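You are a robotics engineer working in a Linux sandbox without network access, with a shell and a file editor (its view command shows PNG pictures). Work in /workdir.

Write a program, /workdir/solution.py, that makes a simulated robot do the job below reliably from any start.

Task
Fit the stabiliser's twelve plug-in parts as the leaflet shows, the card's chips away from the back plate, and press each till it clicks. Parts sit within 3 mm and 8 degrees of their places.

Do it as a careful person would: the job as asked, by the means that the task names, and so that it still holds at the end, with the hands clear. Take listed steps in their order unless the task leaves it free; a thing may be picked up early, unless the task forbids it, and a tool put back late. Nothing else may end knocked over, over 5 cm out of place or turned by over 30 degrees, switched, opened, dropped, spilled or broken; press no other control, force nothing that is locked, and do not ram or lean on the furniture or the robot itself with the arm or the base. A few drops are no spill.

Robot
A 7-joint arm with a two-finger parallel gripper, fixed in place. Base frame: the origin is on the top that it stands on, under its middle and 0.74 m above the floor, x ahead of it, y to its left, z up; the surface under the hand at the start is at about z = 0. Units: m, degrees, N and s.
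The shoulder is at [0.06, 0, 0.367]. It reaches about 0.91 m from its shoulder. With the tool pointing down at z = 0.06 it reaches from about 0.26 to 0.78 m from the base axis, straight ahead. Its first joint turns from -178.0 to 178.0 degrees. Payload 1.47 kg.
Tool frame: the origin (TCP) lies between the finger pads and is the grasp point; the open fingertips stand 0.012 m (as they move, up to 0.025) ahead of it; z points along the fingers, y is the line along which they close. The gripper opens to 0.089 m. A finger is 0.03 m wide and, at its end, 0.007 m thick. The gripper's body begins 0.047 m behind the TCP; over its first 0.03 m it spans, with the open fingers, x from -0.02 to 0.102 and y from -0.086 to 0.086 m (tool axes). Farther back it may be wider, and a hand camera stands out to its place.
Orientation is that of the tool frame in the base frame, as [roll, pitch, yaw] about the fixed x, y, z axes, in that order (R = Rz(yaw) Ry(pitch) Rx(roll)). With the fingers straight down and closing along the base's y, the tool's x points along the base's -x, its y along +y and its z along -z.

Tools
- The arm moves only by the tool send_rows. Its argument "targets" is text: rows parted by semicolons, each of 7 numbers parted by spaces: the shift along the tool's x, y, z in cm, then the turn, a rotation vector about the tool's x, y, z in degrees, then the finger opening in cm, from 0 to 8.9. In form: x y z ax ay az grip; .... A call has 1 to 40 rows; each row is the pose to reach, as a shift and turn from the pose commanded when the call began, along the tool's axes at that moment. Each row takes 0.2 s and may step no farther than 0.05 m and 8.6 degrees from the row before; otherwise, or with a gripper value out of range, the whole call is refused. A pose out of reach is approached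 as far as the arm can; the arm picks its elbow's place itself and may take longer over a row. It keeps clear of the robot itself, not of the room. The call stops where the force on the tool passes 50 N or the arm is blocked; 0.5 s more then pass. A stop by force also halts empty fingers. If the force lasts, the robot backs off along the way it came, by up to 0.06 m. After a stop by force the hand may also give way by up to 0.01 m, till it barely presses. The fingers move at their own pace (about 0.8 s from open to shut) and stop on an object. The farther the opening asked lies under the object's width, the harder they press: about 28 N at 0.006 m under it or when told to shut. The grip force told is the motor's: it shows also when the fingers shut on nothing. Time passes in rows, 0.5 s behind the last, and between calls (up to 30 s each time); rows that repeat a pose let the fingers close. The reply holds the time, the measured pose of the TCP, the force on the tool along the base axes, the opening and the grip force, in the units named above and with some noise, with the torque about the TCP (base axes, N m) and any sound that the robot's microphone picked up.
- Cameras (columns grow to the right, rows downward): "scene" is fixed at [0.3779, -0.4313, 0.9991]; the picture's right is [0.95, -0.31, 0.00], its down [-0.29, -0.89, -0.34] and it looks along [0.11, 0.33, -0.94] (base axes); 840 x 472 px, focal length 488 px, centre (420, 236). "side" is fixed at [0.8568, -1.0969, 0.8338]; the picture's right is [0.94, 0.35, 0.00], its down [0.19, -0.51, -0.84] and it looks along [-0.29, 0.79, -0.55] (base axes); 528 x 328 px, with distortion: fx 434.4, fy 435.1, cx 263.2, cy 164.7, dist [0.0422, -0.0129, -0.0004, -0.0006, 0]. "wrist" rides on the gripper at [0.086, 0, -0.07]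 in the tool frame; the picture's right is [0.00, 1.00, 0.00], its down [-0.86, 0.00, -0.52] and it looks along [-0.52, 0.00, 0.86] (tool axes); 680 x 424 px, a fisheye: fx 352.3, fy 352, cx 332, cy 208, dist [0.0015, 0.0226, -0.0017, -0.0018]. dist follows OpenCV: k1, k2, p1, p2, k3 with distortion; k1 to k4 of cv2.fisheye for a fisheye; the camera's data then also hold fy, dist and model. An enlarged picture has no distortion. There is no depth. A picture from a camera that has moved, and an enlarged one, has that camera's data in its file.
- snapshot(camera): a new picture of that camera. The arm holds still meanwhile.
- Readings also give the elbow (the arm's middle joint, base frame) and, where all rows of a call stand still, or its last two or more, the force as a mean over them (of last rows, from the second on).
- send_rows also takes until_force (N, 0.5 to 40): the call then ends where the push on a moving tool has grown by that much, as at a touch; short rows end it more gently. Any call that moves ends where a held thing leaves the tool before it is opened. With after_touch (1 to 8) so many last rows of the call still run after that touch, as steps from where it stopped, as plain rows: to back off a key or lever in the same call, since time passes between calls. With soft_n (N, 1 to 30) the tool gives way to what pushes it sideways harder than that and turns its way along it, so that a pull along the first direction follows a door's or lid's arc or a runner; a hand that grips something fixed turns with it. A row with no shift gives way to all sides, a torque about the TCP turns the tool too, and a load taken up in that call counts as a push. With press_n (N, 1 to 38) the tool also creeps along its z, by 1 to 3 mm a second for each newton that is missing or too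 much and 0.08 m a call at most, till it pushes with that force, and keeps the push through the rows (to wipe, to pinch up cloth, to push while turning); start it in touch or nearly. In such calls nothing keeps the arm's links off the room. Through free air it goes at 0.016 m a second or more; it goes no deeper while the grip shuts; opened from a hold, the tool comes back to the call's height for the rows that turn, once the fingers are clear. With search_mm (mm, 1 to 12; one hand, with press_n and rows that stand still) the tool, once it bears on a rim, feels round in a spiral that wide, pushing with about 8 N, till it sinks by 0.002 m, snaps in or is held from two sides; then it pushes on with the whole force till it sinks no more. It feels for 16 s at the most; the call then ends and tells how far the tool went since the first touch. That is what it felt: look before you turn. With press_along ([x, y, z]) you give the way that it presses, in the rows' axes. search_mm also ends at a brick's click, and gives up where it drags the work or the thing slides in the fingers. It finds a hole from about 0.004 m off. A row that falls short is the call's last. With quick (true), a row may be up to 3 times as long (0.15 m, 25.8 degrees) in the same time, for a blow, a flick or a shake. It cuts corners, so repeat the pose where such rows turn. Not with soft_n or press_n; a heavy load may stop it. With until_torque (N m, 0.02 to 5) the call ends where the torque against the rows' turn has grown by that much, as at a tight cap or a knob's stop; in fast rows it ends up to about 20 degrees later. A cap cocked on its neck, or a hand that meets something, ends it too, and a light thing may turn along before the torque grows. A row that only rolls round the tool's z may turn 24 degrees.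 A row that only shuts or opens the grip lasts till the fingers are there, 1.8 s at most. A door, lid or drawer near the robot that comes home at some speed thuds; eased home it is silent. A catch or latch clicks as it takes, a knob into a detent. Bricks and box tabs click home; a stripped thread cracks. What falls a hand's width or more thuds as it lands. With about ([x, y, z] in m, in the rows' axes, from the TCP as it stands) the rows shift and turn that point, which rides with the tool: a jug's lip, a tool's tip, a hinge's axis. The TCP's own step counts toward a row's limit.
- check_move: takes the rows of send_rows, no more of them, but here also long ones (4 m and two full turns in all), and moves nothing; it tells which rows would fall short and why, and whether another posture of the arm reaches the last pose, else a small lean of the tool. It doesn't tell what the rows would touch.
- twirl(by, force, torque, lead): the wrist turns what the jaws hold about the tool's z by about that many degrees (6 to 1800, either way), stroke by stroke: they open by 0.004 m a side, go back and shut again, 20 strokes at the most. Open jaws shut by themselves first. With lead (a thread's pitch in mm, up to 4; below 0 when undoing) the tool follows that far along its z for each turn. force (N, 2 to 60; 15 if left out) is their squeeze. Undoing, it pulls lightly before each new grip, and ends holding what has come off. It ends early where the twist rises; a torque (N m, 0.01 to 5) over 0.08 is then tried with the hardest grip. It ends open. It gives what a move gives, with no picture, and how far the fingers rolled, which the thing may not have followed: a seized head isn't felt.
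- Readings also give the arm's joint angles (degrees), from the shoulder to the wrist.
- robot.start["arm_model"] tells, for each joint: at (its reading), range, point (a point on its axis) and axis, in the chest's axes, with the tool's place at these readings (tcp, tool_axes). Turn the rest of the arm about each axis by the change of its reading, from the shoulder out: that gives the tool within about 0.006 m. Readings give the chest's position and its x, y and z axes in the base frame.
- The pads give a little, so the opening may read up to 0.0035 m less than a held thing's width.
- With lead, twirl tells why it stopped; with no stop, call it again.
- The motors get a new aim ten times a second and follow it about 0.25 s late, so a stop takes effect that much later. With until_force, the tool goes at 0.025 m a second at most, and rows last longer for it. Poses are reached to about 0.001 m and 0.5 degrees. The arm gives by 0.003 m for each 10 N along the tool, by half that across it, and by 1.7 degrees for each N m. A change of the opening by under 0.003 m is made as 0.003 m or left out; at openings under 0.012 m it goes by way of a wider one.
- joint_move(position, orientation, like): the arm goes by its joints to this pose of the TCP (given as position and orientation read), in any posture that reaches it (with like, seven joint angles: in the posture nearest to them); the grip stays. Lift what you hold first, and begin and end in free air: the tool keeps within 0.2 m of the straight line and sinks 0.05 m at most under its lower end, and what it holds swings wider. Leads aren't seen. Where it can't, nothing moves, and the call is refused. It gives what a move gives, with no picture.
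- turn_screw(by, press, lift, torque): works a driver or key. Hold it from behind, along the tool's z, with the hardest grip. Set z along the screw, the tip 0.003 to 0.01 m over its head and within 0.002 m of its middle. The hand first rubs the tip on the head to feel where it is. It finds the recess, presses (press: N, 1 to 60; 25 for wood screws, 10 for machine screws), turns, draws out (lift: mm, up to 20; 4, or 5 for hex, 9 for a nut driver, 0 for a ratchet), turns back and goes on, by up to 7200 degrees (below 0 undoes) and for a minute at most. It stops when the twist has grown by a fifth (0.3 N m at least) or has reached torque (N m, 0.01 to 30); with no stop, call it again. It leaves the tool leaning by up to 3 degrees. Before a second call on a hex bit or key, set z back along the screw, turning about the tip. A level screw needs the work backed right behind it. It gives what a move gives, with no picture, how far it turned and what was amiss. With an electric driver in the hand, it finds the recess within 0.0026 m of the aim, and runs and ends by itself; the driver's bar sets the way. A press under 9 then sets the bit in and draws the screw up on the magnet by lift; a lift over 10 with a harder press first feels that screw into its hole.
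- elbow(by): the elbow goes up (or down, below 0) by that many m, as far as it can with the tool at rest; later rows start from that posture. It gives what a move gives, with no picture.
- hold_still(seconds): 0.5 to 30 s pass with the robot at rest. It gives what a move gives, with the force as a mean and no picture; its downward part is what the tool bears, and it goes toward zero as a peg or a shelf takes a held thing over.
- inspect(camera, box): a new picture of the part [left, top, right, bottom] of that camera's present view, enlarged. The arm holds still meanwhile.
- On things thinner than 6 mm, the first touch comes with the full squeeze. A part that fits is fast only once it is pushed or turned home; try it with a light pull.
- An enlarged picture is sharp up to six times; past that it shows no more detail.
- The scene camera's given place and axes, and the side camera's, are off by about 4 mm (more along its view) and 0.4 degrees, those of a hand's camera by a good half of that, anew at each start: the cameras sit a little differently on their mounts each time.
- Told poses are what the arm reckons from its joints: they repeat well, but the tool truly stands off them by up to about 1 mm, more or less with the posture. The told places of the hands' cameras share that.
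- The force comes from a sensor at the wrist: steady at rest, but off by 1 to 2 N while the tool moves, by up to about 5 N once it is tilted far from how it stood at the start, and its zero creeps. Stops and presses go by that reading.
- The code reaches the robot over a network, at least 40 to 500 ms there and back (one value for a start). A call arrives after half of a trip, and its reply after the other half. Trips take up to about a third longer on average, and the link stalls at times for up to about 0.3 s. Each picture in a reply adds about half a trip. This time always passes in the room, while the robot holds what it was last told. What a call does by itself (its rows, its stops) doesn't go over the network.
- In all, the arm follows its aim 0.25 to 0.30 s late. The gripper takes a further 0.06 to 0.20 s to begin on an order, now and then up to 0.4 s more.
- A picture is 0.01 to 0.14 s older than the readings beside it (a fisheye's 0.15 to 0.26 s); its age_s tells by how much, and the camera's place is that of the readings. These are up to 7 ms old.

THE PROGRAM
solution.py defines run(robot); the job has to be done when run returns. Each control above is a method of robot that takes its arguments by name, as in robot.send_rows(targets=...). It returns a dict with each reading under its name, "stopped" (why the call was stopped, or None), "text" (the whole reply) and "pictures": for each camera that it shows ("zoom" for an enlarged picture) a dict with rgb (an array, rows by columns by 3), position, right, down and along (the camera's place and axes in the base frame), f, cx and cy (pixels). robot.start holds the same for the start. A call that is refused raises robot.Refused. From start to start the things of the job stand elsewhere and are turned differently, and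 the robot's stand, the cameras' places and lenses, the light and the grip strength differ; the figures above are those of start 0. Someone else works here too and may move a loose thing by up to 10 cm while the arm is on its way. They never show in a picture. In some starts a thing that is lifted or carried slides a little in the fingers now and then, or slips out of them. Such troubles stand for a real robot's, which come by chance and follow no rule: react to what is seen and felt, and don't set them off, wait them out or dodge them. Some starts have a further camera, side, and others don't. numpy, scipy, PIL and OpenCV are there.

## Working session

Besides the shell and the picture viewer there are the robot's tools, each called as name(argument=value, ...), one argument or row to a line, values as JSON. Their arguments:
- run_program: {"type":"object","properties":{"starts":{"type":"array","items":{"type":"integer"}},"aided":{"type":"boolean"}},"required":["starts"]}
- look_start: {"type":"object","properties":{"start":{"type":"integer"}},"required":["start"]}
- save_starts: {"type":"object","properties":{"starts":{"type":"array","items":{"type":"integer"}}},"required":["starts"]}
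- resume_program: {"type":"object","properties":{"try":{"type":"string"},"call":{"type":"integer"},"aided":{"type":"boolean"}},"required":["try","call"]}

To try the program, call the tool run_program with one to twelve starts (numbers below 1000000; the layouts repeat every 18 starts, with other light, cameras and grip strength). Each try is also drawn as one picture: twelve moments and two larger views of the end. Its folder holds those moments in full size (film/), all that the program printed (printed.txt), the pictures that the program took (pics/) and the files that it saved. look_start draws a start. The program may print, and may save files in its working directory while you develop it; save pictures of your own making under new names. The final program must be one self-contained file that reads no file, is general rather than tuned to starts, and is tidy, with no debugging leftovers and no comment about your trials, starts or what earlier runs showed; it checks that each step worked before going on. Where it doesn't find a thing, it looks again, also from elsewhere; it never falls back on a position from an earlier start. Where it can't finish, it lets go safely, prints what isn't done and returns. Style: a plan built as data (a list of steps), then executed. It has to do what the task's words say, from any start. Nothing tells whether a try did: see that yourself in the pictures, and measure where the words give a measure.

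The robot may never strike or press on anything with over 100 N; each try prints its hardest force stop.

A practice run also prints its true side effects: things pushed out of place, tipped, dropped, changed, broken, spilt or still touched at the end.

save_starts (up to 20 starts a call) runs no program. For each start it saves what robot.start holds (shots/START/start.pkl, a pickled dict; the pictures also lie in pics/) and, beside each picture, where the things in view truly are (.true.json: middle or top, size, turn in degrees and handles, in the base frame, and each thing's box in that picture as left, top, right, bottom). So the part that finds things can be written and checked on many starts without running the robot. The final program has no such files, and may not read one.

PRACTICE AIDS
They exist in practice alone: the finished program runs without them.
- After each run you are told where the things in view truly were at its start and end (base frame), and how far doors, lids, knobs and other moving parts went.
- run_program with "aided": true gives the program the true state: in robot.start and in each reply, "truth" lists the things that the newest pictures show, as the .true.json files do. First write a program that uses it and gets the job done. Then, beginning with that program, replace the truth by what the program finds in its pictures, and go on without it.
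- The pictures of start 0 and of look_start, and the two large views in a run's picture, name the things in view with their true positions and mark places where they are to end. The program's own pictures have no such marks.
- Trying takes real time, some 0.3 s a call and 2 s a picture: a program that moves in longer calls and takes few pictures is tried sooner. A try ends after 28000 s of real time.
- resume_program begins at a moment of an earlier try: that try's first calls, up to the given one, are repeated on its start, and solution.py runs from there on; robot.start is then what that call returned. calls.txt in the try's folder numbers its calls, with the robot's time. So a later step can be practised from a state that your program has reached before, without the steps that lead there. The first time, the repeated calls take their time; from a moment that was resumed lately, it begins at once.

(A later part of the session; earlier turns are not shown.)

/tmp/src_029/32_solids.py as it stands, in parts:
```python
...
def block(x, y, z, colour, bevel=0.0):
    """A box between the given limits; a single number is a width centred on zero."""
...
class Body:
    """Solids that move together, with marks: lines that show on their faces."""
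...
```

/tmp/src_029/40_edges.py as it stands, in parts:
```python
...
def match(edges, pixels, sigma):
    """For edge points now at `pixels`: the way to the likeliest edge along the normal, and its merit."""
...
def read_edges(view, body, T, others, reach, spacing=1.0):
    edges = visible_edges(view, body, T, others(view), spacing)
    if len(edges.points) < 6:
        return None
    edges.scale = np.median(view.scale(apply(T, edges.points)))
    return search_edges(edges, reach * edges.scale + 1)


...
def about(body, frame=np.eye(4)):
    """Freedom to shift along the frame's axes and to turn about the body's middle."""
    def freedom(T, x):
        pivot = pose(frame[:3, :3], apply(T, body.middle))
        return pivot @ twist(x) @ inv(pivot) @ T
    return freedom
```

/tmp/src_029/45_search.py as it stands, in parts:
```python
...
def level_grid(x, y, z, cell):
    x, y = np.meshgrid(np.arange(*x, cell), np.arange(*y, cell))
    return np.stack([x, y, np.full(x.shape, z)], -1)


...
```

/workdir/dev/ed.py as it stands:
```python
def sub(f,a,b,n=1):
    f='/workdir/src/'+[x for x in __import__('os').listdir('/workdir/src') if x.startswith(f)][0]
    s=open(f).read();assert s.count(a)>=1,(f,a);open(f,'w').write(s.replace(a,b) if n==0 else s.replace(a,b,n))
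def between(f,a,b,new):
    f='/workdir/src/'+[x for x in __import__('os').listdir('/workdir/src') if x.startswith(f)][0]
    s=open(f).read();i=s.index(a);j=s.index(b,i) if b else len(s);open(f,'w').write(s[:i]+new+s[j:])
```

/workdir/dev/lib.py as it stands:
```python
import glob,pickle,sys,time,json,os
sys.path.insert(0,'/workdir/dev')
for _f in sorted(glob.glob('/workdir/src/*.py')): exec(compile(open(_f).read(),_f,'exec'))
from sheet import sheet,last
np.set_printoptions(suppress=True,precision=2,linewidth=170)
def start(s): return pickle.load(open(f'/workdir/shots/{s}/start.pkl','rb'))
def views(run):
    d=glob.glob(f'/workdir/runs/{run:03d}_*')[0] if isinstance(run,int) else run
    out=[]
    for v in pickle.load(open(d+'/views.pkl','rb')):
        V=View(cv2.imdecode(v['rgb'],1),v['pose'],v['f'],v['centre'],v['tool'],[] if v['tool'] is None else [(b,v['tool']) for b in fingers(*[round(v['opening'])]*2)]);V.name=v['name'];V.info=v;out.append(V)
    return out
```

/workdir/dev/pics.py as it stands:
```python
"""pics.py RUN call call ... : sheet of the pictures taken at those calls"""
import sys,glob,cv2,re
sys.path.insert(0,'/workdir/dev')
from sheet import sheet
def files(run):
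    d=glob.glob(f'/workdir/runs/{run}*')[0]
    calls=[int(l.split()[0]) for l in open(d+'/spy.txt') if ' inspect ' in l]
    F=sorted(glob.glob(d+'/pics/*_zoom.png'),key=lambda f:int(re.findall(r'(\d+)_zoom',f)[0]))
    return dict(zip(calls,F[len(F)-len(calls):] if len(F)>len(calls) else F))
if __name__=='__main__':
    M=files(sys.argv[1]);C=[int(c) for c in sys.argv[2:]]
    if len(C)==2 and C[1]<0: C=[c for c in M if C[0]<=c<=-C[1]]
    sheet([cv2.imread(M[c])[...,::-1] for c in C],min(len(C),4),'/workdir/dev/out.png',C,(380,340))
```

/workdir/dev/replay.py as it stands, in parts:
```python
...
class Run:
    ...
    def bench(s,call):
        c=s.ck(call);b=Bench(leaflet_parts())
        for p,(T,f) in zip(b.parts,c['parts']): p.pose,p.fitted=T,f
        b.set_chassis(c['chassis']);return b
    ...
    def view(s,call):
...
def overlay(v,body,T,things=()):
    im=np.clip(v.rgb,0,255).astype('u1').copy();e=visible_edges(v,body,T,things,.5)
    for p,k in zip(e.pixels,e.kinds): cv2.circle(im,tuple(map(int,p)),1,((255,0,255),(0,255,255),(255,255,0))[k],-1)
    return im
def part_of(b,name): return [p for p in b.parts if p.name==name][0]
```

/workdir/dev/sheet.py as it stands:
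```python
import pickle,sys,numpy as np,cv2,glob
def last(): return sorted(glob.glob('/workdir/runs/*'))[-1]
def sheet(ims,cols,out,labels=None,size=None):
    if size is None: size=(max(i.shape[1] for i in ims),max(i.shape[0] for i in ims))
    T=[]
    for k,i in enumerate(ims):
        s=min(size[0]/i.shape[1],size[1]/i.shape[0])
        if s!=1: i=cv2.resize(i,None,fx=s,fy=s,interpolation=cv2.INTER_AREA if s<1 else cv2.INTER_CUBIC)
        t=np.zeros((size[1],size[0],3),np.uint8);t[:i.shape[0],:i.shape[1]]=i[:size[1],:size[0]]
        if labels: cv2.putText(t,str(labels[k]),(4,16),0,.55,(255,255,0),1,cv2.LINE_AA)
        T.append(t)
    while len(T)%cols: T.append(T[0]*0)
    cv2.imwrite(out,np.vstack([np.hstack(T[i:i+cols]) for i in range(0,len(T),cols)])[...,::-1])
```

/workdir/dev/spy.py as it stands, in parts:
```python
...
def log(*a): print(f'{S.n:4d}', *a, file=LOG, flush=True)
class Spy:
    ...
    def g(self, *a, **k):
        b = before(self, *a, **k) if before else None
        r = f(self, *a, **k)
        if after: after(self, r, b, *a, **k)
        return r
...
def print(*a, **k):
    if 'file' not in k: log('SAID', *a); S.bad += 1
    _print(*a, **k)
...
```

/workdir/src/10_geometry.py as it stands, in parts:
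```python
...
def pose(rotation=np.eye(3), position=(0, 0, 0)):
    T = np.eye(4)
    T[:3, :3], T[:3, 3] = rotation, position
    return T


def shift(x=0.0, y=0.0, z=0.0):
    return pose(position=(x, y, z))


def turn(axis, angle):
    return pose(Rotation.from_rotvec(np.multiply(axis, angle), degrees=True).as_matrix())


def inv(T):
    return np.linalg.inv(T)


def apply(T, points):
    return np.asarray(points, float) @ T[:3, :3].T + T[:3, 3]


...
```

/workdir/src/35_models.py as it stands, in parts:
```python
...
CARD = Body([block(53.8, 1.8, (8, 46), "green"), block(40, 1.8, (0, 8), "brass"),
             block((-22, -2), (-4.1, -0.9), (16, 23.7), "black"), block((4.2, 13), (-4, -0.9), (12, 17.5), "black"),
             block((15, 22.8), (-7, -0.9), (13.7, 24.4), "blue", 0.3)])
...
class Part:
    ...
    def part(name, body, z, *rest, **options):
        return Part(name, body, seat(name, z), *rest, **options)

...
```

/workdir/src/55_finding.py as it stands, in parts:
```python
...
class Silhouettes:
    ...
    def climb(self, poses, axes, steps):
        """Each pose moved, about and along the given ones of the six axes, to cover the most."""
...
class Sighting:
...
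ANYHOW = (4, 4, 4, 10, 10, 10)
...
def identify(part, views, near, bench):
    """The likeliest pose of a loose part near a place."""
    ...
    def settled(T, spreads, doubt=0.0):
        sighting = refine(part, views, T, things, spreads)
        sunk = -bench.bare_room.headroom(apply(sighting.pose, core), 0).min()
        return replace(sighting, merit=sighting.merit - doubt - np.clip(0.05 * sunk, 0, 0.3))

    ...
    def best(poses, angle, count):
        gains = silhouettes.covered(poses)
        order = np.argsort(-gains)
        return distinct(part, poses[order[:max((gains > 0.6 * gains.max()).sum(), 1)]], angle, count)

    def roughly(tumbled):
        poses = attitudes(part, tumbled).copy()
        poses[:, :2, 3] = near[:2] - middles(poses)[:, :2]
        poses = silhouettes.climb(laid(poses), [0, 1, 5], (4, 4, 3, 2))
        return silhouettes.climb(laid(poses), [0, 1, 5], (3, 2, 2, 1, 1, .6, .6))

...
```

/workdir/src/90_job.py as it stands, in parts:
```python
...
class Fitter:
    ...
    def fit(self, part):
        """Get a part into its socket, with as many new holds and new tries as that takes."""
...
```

resume_program(
  try="029_start43",
  call=339,
  aided=true,
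)

```text
start 43: the program ran to its end; ended at 1674 s after 488 calls; force stops 0; side effects: none; picture: runs/033_start43/film.png
truly, at the start (base frame, m): blue relay middle [0.53, 0.408, 0.022], turned -63.0 degrees; orange relay middle [0.725, 0.338, 0.022], turned -164.0 degrees; black relay middle [0.625, 0.309, 0.022], turned -56.0 degrees; cartridge fuse middle [0.59, 0.392, 0.023], turned -135.0 degrees; cartridge fuse middle [0.64, 0.442, 0.023], turned -135.0 degrees; fuse cover middle [0.437, 0.42, 0.023], turned 146.0 degrees; control card middle [0.386, 0.066, 0.034], turned -135.0 degrees; green link block middle [0.385, 0.131, 0.018], turned -60.0 degrees; grey link block middle [0.248, 0.168, 0.018], turned 175.0 degrees; pilot lamp middle [0.295, 0.263, 0.019], turned -56.0 degrees; heat sink middle [0.334, -0.015, 0.016], turned -163.0 degrees; trimmer cap middle [0.233, 0.217, 0.019], turned -119.0 degrees
truly, at the end (base frame, m): blue relay middle [0.545, 0.297, 0.045], turned 44.0 degrees; orange relay middle [0.512, 0.263, 0.045], turned -134.0 degrees; black relay middle [0.479, 0.23, 0.045], turned -135.0 degrees; cartridge fuse middle [0.5, 0.324, 0.036], turned -135.0 degrees; cartridge fuse middle [0.482, 0.342, 0.036], turned -135.0 degrees; fuse cover middle [0.491, 0.333, 0.035], turned 135.0 degrees; control card middle [0.436, 0.184, 0.046], turned -135.0 degrees; green link block middle [0.384, 0.132, 0.018], turned -59.0 degrees; grey link block middle [0.248, 0.168, 0.018], turned 175.0 degrees; pilot lamp middle [0.298, 0.265, 0.019], turned 32.0 degrees; heat sink middle [0.334, -0.015, 0.016], turned -164.0 degrees; trimmer cap middle [0.233, 0.217, 0.019], turned -119.0 degrees; stabiliser job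 board middle [0.474, 0.248, 0.011], turned -135.0 degrees; stabiliser chassis middle [0.482, 0.239, 0.036], turned -135.0 degrees; stabiliser leaflet middle [0.664, 0.056, 0.133], turned -135.0 degrees
control card: drop 5
control card: drop 4
control card: drop 3
control card: drop 2
control card: drop 1
control card: drop 0
All twelve parts are fitted.
```

```bash
cd /workdir; cat runs/033_start43/log.txt | grep -vE "socket|glance|picked|CONTROL|survey" | cut -c1-200
```

```text
 345  study True ['0.74/1.04/0.38', '0.72/0.99/0.21'] at [189.6  55.   33.8] up [ 0  0 10] truth-est [-0.8 -0.7  0.2]
 345  move seat cost 1.4 w 1.8 16 16 lean -3 0 tip [-0.  -0.  29.6]
 357  in hand [ 0. -0.  0.] truth-est [0.9 0.5 0.2]
 363    *  F=[-0.7, 0.6, 1.6] w=1.9/24.3 snap sank [-0.0007, -0.0015, -0.0078]
 363  DROP (170, 20, 30, -15) was off seat [ 1.6  0.6 -0.5] clicks 1
 364    *  F=[0.2, 0.2, -0.2] w=1.9/23.8 pop  
 367 SAID control card: drop 5
 389  study True ['0.45/0.53/-0.25', '0.79/0.82/-0.13', '0.65/0.80/-0.13'] at [164.6  46.8  16.8] up [0 9 3] truth-est [-1.6  0.8  4.2]
 389  move lying cost 13.6 w 54 10 16 lean 1 20 tip [ 0.   0.9 27.3]
 402  release; at [-342.7  -57.8    0.5] [0.6 1.1 1.5]
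 418  study True ['0.97/0.79/0.33', '0.84/0.71/0.31', '0.82/0.70/0.32', '0.62/0.65/0.44'] at [-255.3  -31.8   25.4] up [  0 -10   0] truth-est [-0.4 -0.4 -0.8]
 418  move seat cost 10.3 w 54 16 16 lean 56 -35 tip [-0.  -4.3 19.1]
 436  in hand [0. 0. 0.] truth-est [ 0.  -0.3 -0.6]
 442    *  F=[-0.6, 0.7, 0.0] w=54.0/28.3 snap sank [-0.0011, 0.0011, -0.0071]
 442  DROP (150, 40, 45, -8) was off seat [-0.3  0.5 -0.1] clicks 2
 443    *  F=[-0.4, 0.0, -0.8] w=54.0/27.9 pop  
 447 SAID control card: drop 4
 466  study True ['0.98/0.87/0.39', '0.86/0.91/0.35'] at [152.7  63.5  15.6] up [ 0 10  0] truth-est [0.1 0.2 6.4]
 466  move lying cost 11.9 w 46 10 16 lean 3 5 tip [ 0.2 -2.  23. ]
 481  release; at [-342.2  -58.6   -0.2] [0.  0.2 0.5]
 496  study True ['0.98/0.81/0.37', '0.73/0.68/0.29', '0.74/0.68/0.29', '0.78/0.73/0.30'] at [-253.8  -32.5   19.8] up [ 0 10  0] truth-est [0.2 0.2 4.9]
 496  move seat cost 10.1 w 54 16 16 lean 47 -40 tip [ 0.   2.4 23.7]
 517  in hand [-0.1 -0.1 -0.1] truth-est [ 3.8 -4.5  0.7]
 521    *  F=[2.0, 2.2, 26.3] w=54.0/27.3   
 522    *  F=[3.7, 1.8, -1.3] w=54.0/27.3   
 522  DROP (120, 25, 45, 5) was off seat [-0.6 -0.1 -0.6] clicks 2
 526 SAID control card: drop 3
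 545  study True ['0.56/0.63/0.19', '0.80/0.90/0.34'] at [161.6  -3.3  20.1] up [ 0 10 -3] truth-est [-1.4 -0.8  5.9]
 545  move lying cost 12.6 w 54 16 16 lean 17 0 tip [-0. -1. 27.]
 547  swing False [ 162.  -14. -137.  169.   23.  -17.  -30.] -> [ 162.  -14. -137.  169.   23.  -17.  -30.]
 559  flip astray [ 159.  -27. -131.  165.   41.  -26.  -48.] -> [37. 57.  0. 74.  0. 49. 82.] [ 61.  65. -37.  72.  41.  56.  62.]
 564  release; at [-256.6  -18.6   -0.8] [0.  0.7 0.7]
 581  study True ['0.97/0.80/0.43', '0.81/0.77/0.37', '0.70/0.73/0.43', '0.67/0.79/0.41'] at [-184.6  -32.    25.6] up [  0 -10   0] truth-est [-0.2 -0.6 -0.9]
 581  move seat cost 10.7 w 54 16 16 lean 68 -20 tip [-0.  -5.8 31.3]
 604  in hand [0.2 0.1 0.2] truth-est [ 0.1 -0.8  0.3]
 609    *  F=[0.4, -0.4, 26.6] w=54.0/27.8 snap  
 610    *  F=[2.8, 3.4, -1.6] w=54.0/27.6   
 610  DROP (100, 15, 48, -5) was off seat [-0.6  0.6 -1.9] clicks 3
 611    *  F=[-0.7, 0.3, -0.7] w=54.0/27.5 pop  
 614 SAID control card: drop 2
 636  study True ['0.68/0.49/0.51', '0.78/0.81/0.60', '0.79/0.89/0.60'] at [133.2   0.6  24. ] up [ 0 10  2] truth-est [-0.3 -0.1 -0. ]
 636  move seat cost 10.8 w 54 16 16 lean -36 40 tip [-0.   0.5 21.4]
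 652  in hand [ 0.1 -0.   0.1] truth-est [ 0.2 -1.5 -0.3]
 657    *  F=[2.8, 1.9, 26.7] w=54.0/28.5 snap  
 658    *  F=[4.5, 2.0, -1.2] w=54.0/27.8   
 659    *  F=[3.1, 0.3, 3.1] w=54.0/27.5   
 659  DROP (230, 30, 30, -20) was off seat [-0.2  0.   0.4] clicks 4
 660    *  F=[0.4, 1.4, 0.6] w=54.0/28.0 pop  
 663 SAID control card: drop 1
 688  study True ['0.60/0.46/0.24', '0.75/0.74/0.41', '0.73/0.71/0.14', '0.74/0.73/0.14'] at [231.8  49.5  14.9] up [ 2 10  0] truth-est [-0.9 -0.8  5.3]
 688  move lying cost 13.6 w 46 16 16 lean 16 5 tip [ 4.1 -0.6 23. ]
 690  flip astray [ 35.  10.  -7. 151. -33.  35. 148.] -> [ -9.  11.  -6. 169. -53. -17.  -7.] [ 121.  -14. -121.  174.    8.  -14.  -55.]
 690  swing False [ 121.  -14. -121.  174.    8.  -14.  -55.] -> [ 121.  -14. -121.  174.    8.  -14.  -55.]
 705  release; at [-342.6  -58.3    0.3] [0.  0.3 1.1]
 720  study True ['0.98/0.81/0.37', '0.74/0.68/0.30', '0.79/0.67/0.29', '0.79/0.73/0.30'] at [-253.7  -32.4   19.7] up [ 0 10  0] truth-est [0.1 0.3 5. ]
 720  move seat cost 10.1 w 54 16 16 lean 48 -40 tip [ 0.   2.4 23.7]
 741  in hand [ 0.  -0.1  0. ] truth-est [ 4.2 -5.  -0.4]
 747    *  F=[0.9, 1.8, 27.2] w=54.0/27.9   
 748    *  F=[2.8, 2.6, -0.3] w=54.0/28.1   
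 748  DROP (160, 45, 40, 8) was off seat [-0.2 -0.  -0.3] clicks 4
 752 SAID control card: drop 0
 771  study True ['0.49/0.58/0.25', '0.83/0.93/0.34'] at [183.5   8.6  16.2] up [-2 10 -2] truth-est [-0.3 -0.9  5.8]
 771  move lying cost 15.0 w 46 10 16 lean -10 -10 tip [ 8.1  0.4 23. ]
 772  flip ok [ 21.   7.  -0. 147.  -4.  40.  -6.] -> [  6.   8.   0. 162. -70.   3.  -8.] [ 21.   7. -13. 163. -65.   1. -12.]
 784  flip ok [ 30.  18. -24. 154. -93.  -5.  15.] -> [  39.   69.   -0.   53.   -8.   50. -136.] [  28.   72.   23.   52.  -35.   53. -126.]
 787  release; at [-343.5  -57.9   -1.1] [-0.2  0.3  1.3]
 801  study True ['0.98/0.83/0.33', '0.84/0.71/0.32', '0.68/0.71/0.40', '0.68/0.75/0.37'] at [-254.4  -32.1   24.7] up [  0 -10   0] truth-est [ 0.5  0.1 -0. ]
 801  move seat cost 10.3 w 54 16 16 lean 57 -35 tip [-0.  -4.8 20. ]
 818  in hand [ 0.1 -0.   0.1] truth-est [ 0.1  0.1 -0.2]
 822    *  F=[0.1, -0.8, 27.6] w=54.0/28.1 snap  
 823    *  F=[1.9, 1.3, 0.4] w=54.0/28.1   
 823  release; off seat [-0.1  0.2 -1.3] [1.9 1.3 0.4]
 827  seated True 0.70 [ 0.1  1.4 -1.3  0.5  0.2 -0.1] truth-est [-0.1 -0.1 -0.2]
 827 SAID All twelve parts are fitted.
 827 END real 552
```

```bash
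cd /workdir/dev; cat > c1.py <<'E'
from replay import *
np.set_printoptions(suppress=True,precision=1,linewidth=200)
import lib
def cases(runs,name='control card'):
  for run in runs:
    R=Run(run);cur=None
    for l in open(R.d+'/log.txt'):
        m=re.match(r' *(\d+) ([A-Z ]+) real',l)
        if m: cur=m.group(2).lower();c0=int(m.group(1))
        if ' survey' in l: c0=int(l.split()[0])
        if cur==name and ' study ' in l and 'truth' in l:
            c1=int(l.split()[0]);g=[np.array(x.split(),float) for x in re.findall(r'\[([-\d. ]*)\]',l)]
            b=R.bench(c1);p=part_of(b,cur);p.pose=None;near=apply(b.chassis,g[0])+g[2]
            if g[1][2]>8: continue
            C=[c for c in R.M if c0<c<=c1 and 'wrist' in R.lines[c]][:2];yield run,c1,b,p,[R.view(c) for c in C],near
if __name__=='__main__':
  ims=[];tags=[]
  for run,c1,b,p,V,near in cases(sys.argv[1:]):
    t=time.time();s=identify(p,V,near+[1,-1,0],b)
    print(run,c1,'%.2f/%.2f/%.2f'%(s.outline,s.merit,s.cover),(s.pose[2,:3]*100).round().astype(int),'err',(apply(s.pose,p.body.middle)-near).round(1),'%.0fs'%(time.time()-t),flush=True)
    ims.append(overlay(V[-1],p.body,s.pose));tags.append(c1)
  sheet(ims[:20],5,'/workdir/dev/out.png',tags[:20],(320,290))
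E
timeout 500 python3 -u c1.py 033_start43 032_start44 031_start44
```

```text
033_start43 389 0.80/0.90/-0.13 [ 2 95 32] err [ 1.  -0.7 -5.8] 3s
033_start43 418 0.84/0.71/0.32 [ -1 100  -4] err [ 0.4  0.7 -6.1] 1s
033_start43 466 0.86/0.91/0.35 [ -4 100   1] err [-0.1 -0.2 -6.4] 1s
033_start43 496 0.73/0.68/0.29 [  0 100   4] err [-0.3 -0.3 -4.9] 3s
033_start43 545 0.80/0.82/0.29 [ -1  96 -29] err [ 1.4  0.8 -5.9] 3s
033_start43 581 0.81/0.77/0.38 [  0 100  -7] err [ 0.   0.3 -4.6] 1s
033_start43 636 0.78/0.81/0.60 [ 4 97 24] err [ 0.3  0.2 -0. ] 4s
033_start43 688 0.65/0.69/0.45 [-20 -98   0] err [ 0.  -0.1  0.1] 3s
033_start43 720 0.74/0.68/0.29 [  0 100   4] err [-0.  -0.1 -5.2] 3s
033_start43 771 0.83/0.93/0.34 [-16  97 -17] err [ 0.3  0.9 -5.8] 1s
033_start43 801 0.84/0.71/0.33 [  0 100  -4] err [-0.4  0.  -6.4] 1s
032_start44 364 0.80/0.93/0.63 [  5 100   5] err [-1.  -1.6  1.5] 1s
032_start44 384 0.84/0.98/0.66 [  7 100   0] err [-0.4 -2.1 -0.9] 1s
031_start44 381 0.72/0.88/0.64 [  6 100   2] err [-0.7 -1.9  0. ] 3s
031_start44 392 0.76/0.87/0.61 [  4 100   5] err [-1.3 -1.9  1.2] 3s
031_start44 409 0.74/0.90/0.64 [  6 100   2] err [-0.4 -2.   0.1] 3s
```

View /workdir/dev/out.png

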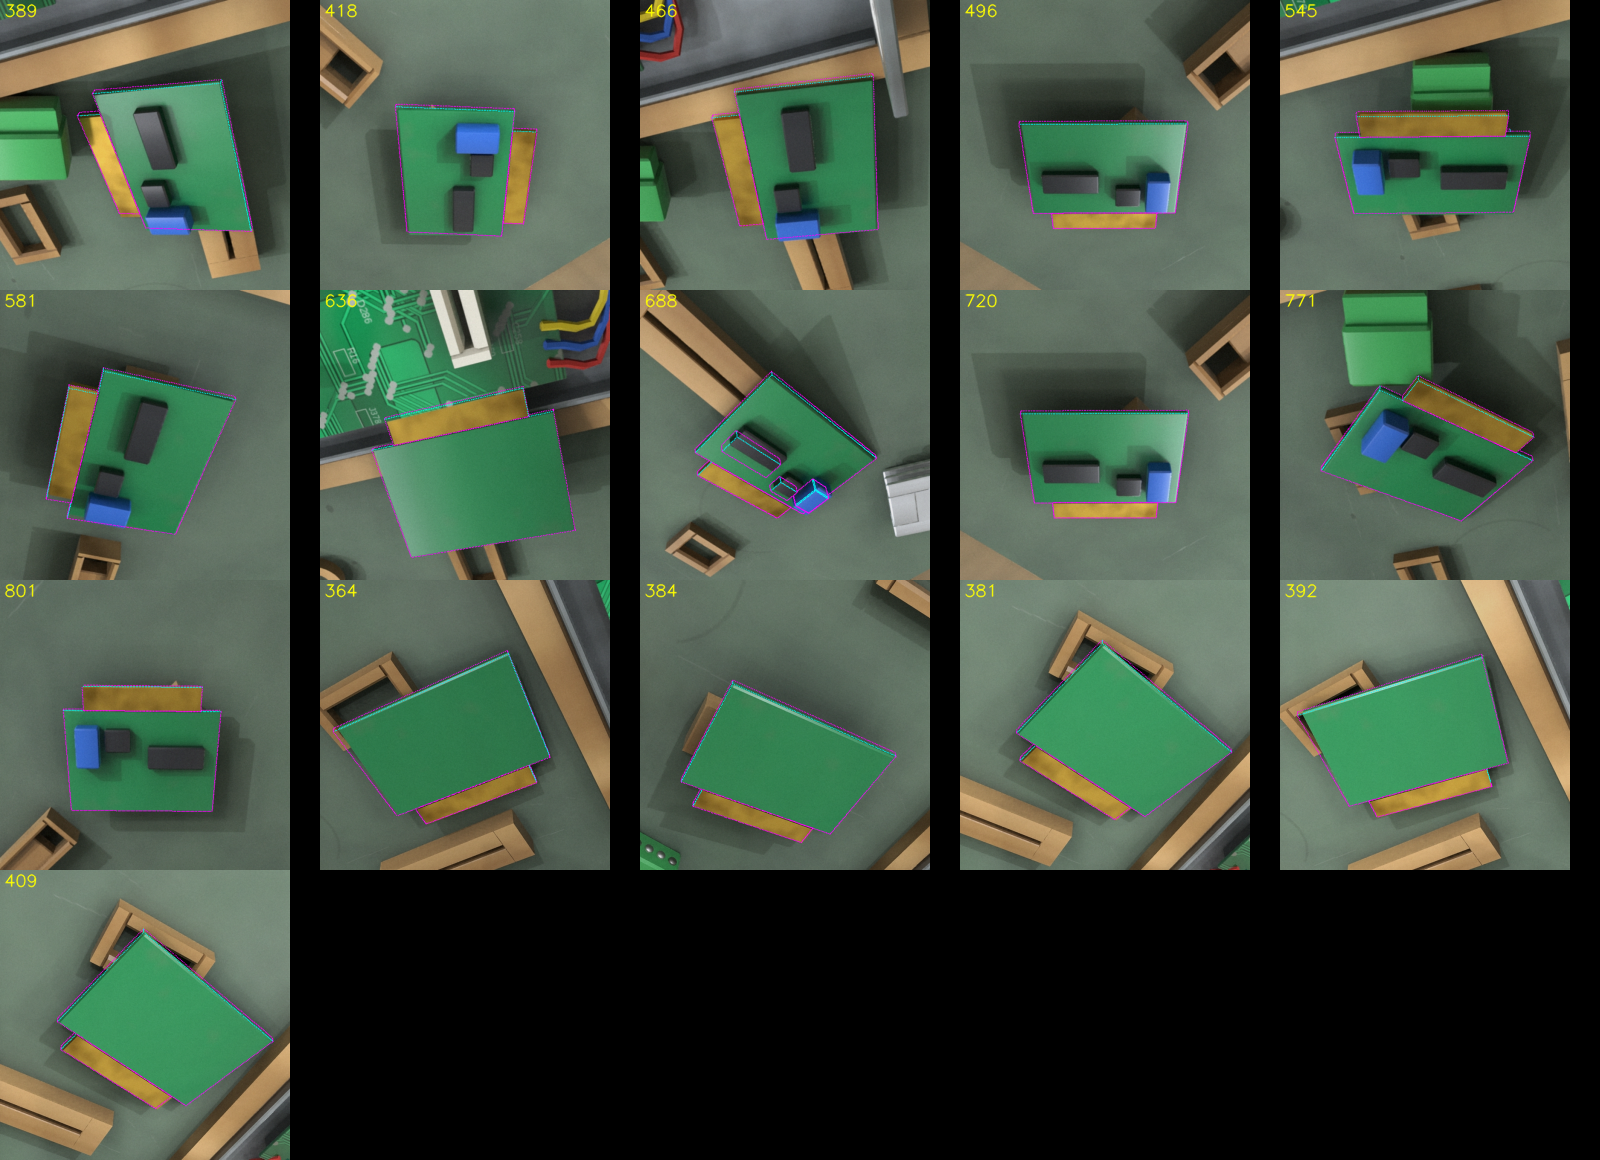

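```bash
cd /workdir/dev; cat > e1.py <<'E'
from ed import *
between('55','    stereo = np.ptp','    choice.cover =','''    stereo = np.ptp([view.eye for view in views], axis=0).max() > 30
    if stereo and choice.outline < 0.8:
        poses = np.vstack([best(roughly(True), 15, 20), [choice.pose]])
        poses = silhouettes.climb(poses, list(range(6)), (3, 3, 2, 2, 1.5, 1.5, 1, 1, 1, .6, .6, .6))
        choice = max([choice] + [settled(T, ANYHOW, 0.08) for T in best(poses, 25, 6)], key=lambda s: s.merit)
    if stereo and part.edges and choice.pose[2, 2] < 0.95:    # only the colours tell its faces apart
        choice = settled(max((choice.pose, choice.pose @ turn(Z, 180)), key=silhouettes.cover), ANYHOW)
''')
E
python3 e1.py; timeout 500 python3 -u c1.py 033_start43 032_start44; cat > a2.py <<'E'
from c1 import *
ims=[];tags=[]
for run,c1,b,p,V,near in cases(['033_start43']):
    if c1 not in (418,496,581,801): continue
    T=b.chassis@shift(0,0,0);s=identify(p,V,near,b)
    for v in V:
        # rectified plans at the heights of the board's face
        g=level_grid((-30,30),(-2,48),0,0.1)
        pts=np.stack([g[...,0],np.full(g.shape[:2],-.9),g[...,1]],-1)
        ims.append(overlay(v,p.body,s.pose));tags.append(c1)
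sheet(ims,4,'/workdir/dev/out.png',tags,(420,400))
E
python3 a2.py
```

```text
033_start43 389 0.63/0.74/-0.01 [  0 -95  33] err [-0.3  0.7  0.6] 3s
033_start43 418 0.69/0.75/0.38 [   1 -100   -4] err [ 0.4  0.5 -0. ] 1s
033_start43 466 0.68/0.75/0.39 [   4 -100    0] err [ 0.1 -0.  -0.1] 1s
033_start43 496 0.63/0.75/0.38 [   0 -100    4] err [-0.3 -0.   1.2] 1s
033_start43 545 0.67/0.80/0.35 [  1 -96 -29] err [-0.1 -0.1 -0.2] 3s
033_start43 581 0.70/0.81/0.43 [  -1 -100   -5] err [-0.3  0.8  0.7] 3s
033_start43 636 0.78/0.89/0.60 [ 4 97 24] err [ 0.3  0.2 -0. ] 3s
033_start43 688 0.65/0.78/0.45 [-20 -98   0] err [ 0.  -0.1  0.1] 2s
033_start43 720 0.63/0.75/0.38 [   0 -100    4] err [0.  0.1 0.9] 1s
033_start43 771 0.71/0.83/0.42 [ 16 -97 -17] err [-0.8 -0.   0.1] 3s
033_start43 801 0.71/0.77/0.42 [   1 -100   -4] err [-0.4 -0.2 -0.2] 1s
032_start44 364 0.80/0.93/0.63 [  5 100   5] err [-1.  -1.6  1.5] 3s
032_start44 384 0.84/0.98/0.66 [  7 100   0] err [-0.4 -2.1 -0.9] 1s
```

View /workdir/dev/out.png

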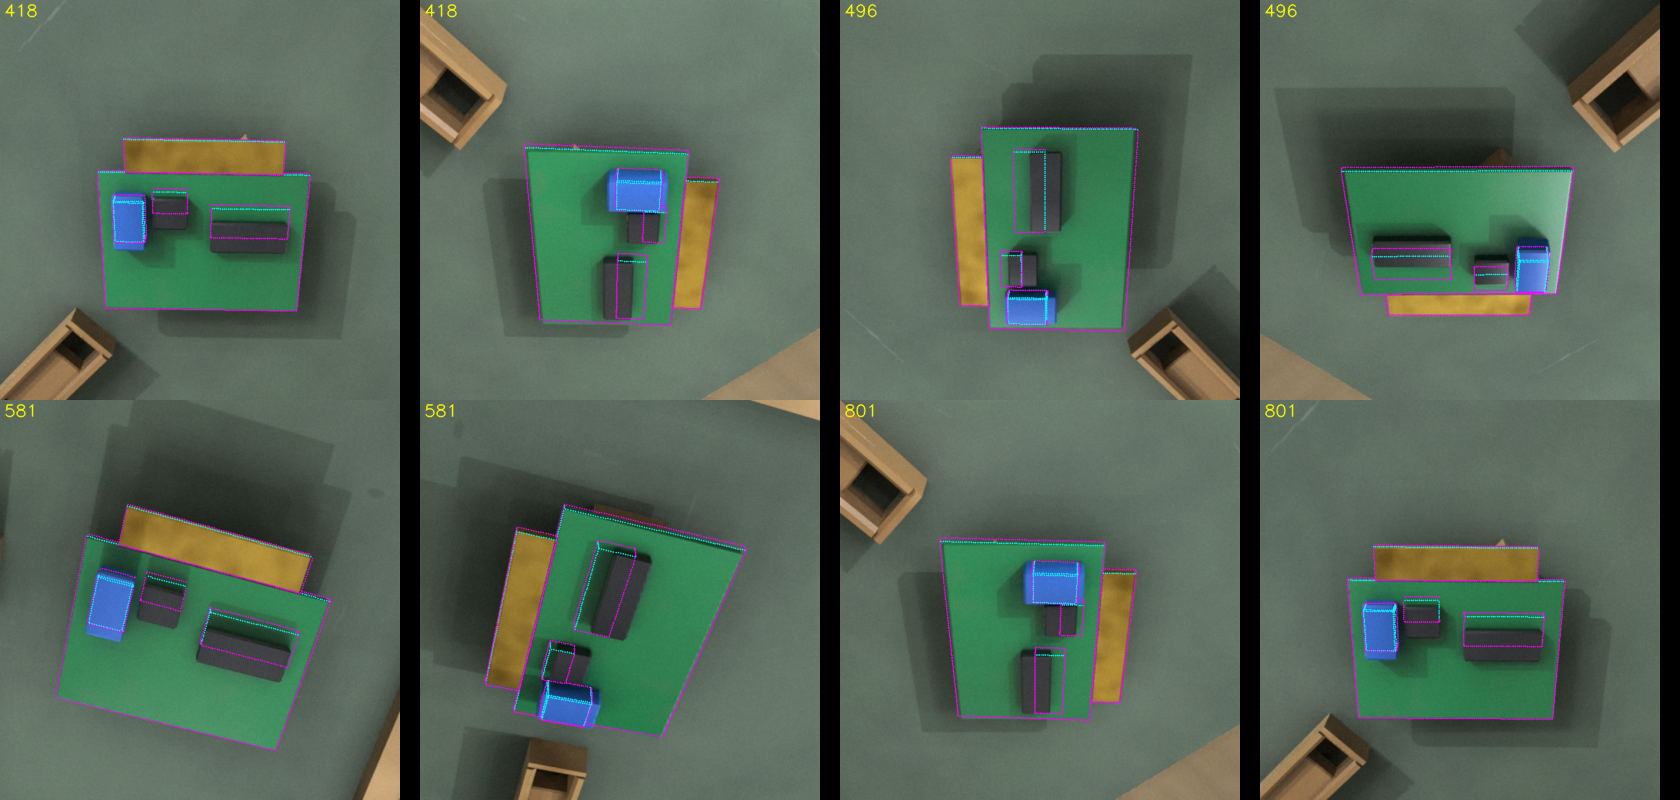

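```bash
cd /workdir/dev; cat > a2.py <<'E'
from c1 import *
def card(x):
    c=x.reshape(3,5)
    return Body([block(53.8,1.8,(8,46),"green"),block(40,1.8,(0,8),"brass")]+[block((a,b),(-h,-.9),(z0,z1),col,bv) for (a,b,z0,z1,h),col,bv in zip(c,("black","black","blue"),(0,0,0))])
x=np.array([-22,-2,20,28,4, 4.2,13,14,22,4, 15,23,14,26,7.])
data=[]
for run,c1,b,p,V,near in cases(['033_start43']):
    if c1 in (389,636): continue
    p.body=card(x);s=identify(p,V,near,b)
    data+=[[v,s.pose] for v in V]
def score(x):
    B=card(x);tot=0
    for v,T in data:
        e=read_edges(v,B,T,lambda v:[],1.2,.7);m=match(e,e.pixels,max(.3*e.scale,1.2))[1];k=e.points[:,1]<-.95
        tot+=np.minimum(m[k]/.7,1.3).sum()/max(k.sum(),1)
    return tot/len(data)
for step in (.6,.3,.15):
    for d in data: d[1]=fit([d[0]],card(x),d[1],lambda v:[],about(card(x)),(1,1,.3,.5,.5,1),(2,1))[0]
    best=score(x)
    for i in range(15):
        for sg in (1,-1):
            for k in range(4):
                y=x.copy();y[i]+=sg*step;s=score(y)
                if s<=best: break
                x,best=y,s
    print(x.reshape(3,5),best,flush=True)
ims=[overlay(v,card(x),T) for v,T in data[:4]];tags=list(range(4))
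for run,call in (('029_start44',328),('029_start23',362),('029_start28',379),('028_start20',300)):
    R=Run(run);l=[l for l in open(R.d+'/log.txt') if 'CONTROL CARD' in l][0];c0=int(l.split()[0]);b=R.bench(c0+3);p=part_of(b,'control card');p.body=card(x)
    V=[R.view(c) for c in R.M if c0<c<c0+12 and 'wrist' in R.lines[c]][:2];s=identify(p,V,p.place,b);print(run,s.outline,s.merit,s.cover,apply(inv(b.chassis),apply(s.pose,p.body.middle)))
    ims+=[overlay(v,p.body,s.pose) for v in V];tags+=[run]*2
sheet(ims,4,'/workdir/dev/out.png',tags,(400,330))
E
timeout 550 python3 -u a2.py
```

```text
[[-22.   -2.   20.   27.4   4. ]
 [  4.2  13.   14.   21.4   4. ]
 [ 15.   23.   12.8  26.6   6.4]] 1.1107335943555452
[[-21.7  -2.3  20.   27.4   4. ]
 [  4.2  13.   13.7  21.4   4. ]
 [ 15.   23.   12.8  26.9   6.4]] 1.1295449445766228
[[-21.8  -2.1  19.9  27.5   4. ]
 [  4.2  13.   13.8  21.5   4. ]
 [ 15.   22.9  12.8  26.9   6.4]] 1.1503510204386675
029_start44 0.9264593456254977 1.217185072554166 0.3947004097190887 [190.9  53.9  33.9]
029_start23 0.7791649994852705 1.0510387123207703 0.44857438530992244 [189.7  54.4  33.8]
029_start28 0.944346638219921 1.2259073876713664 0.08345111434752336 [190.3  54.4  33.9]
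028_start20 0.8132349849743158 1.1033036315430143 0.0698318977119502 [190.7  53.2  33.9]
```

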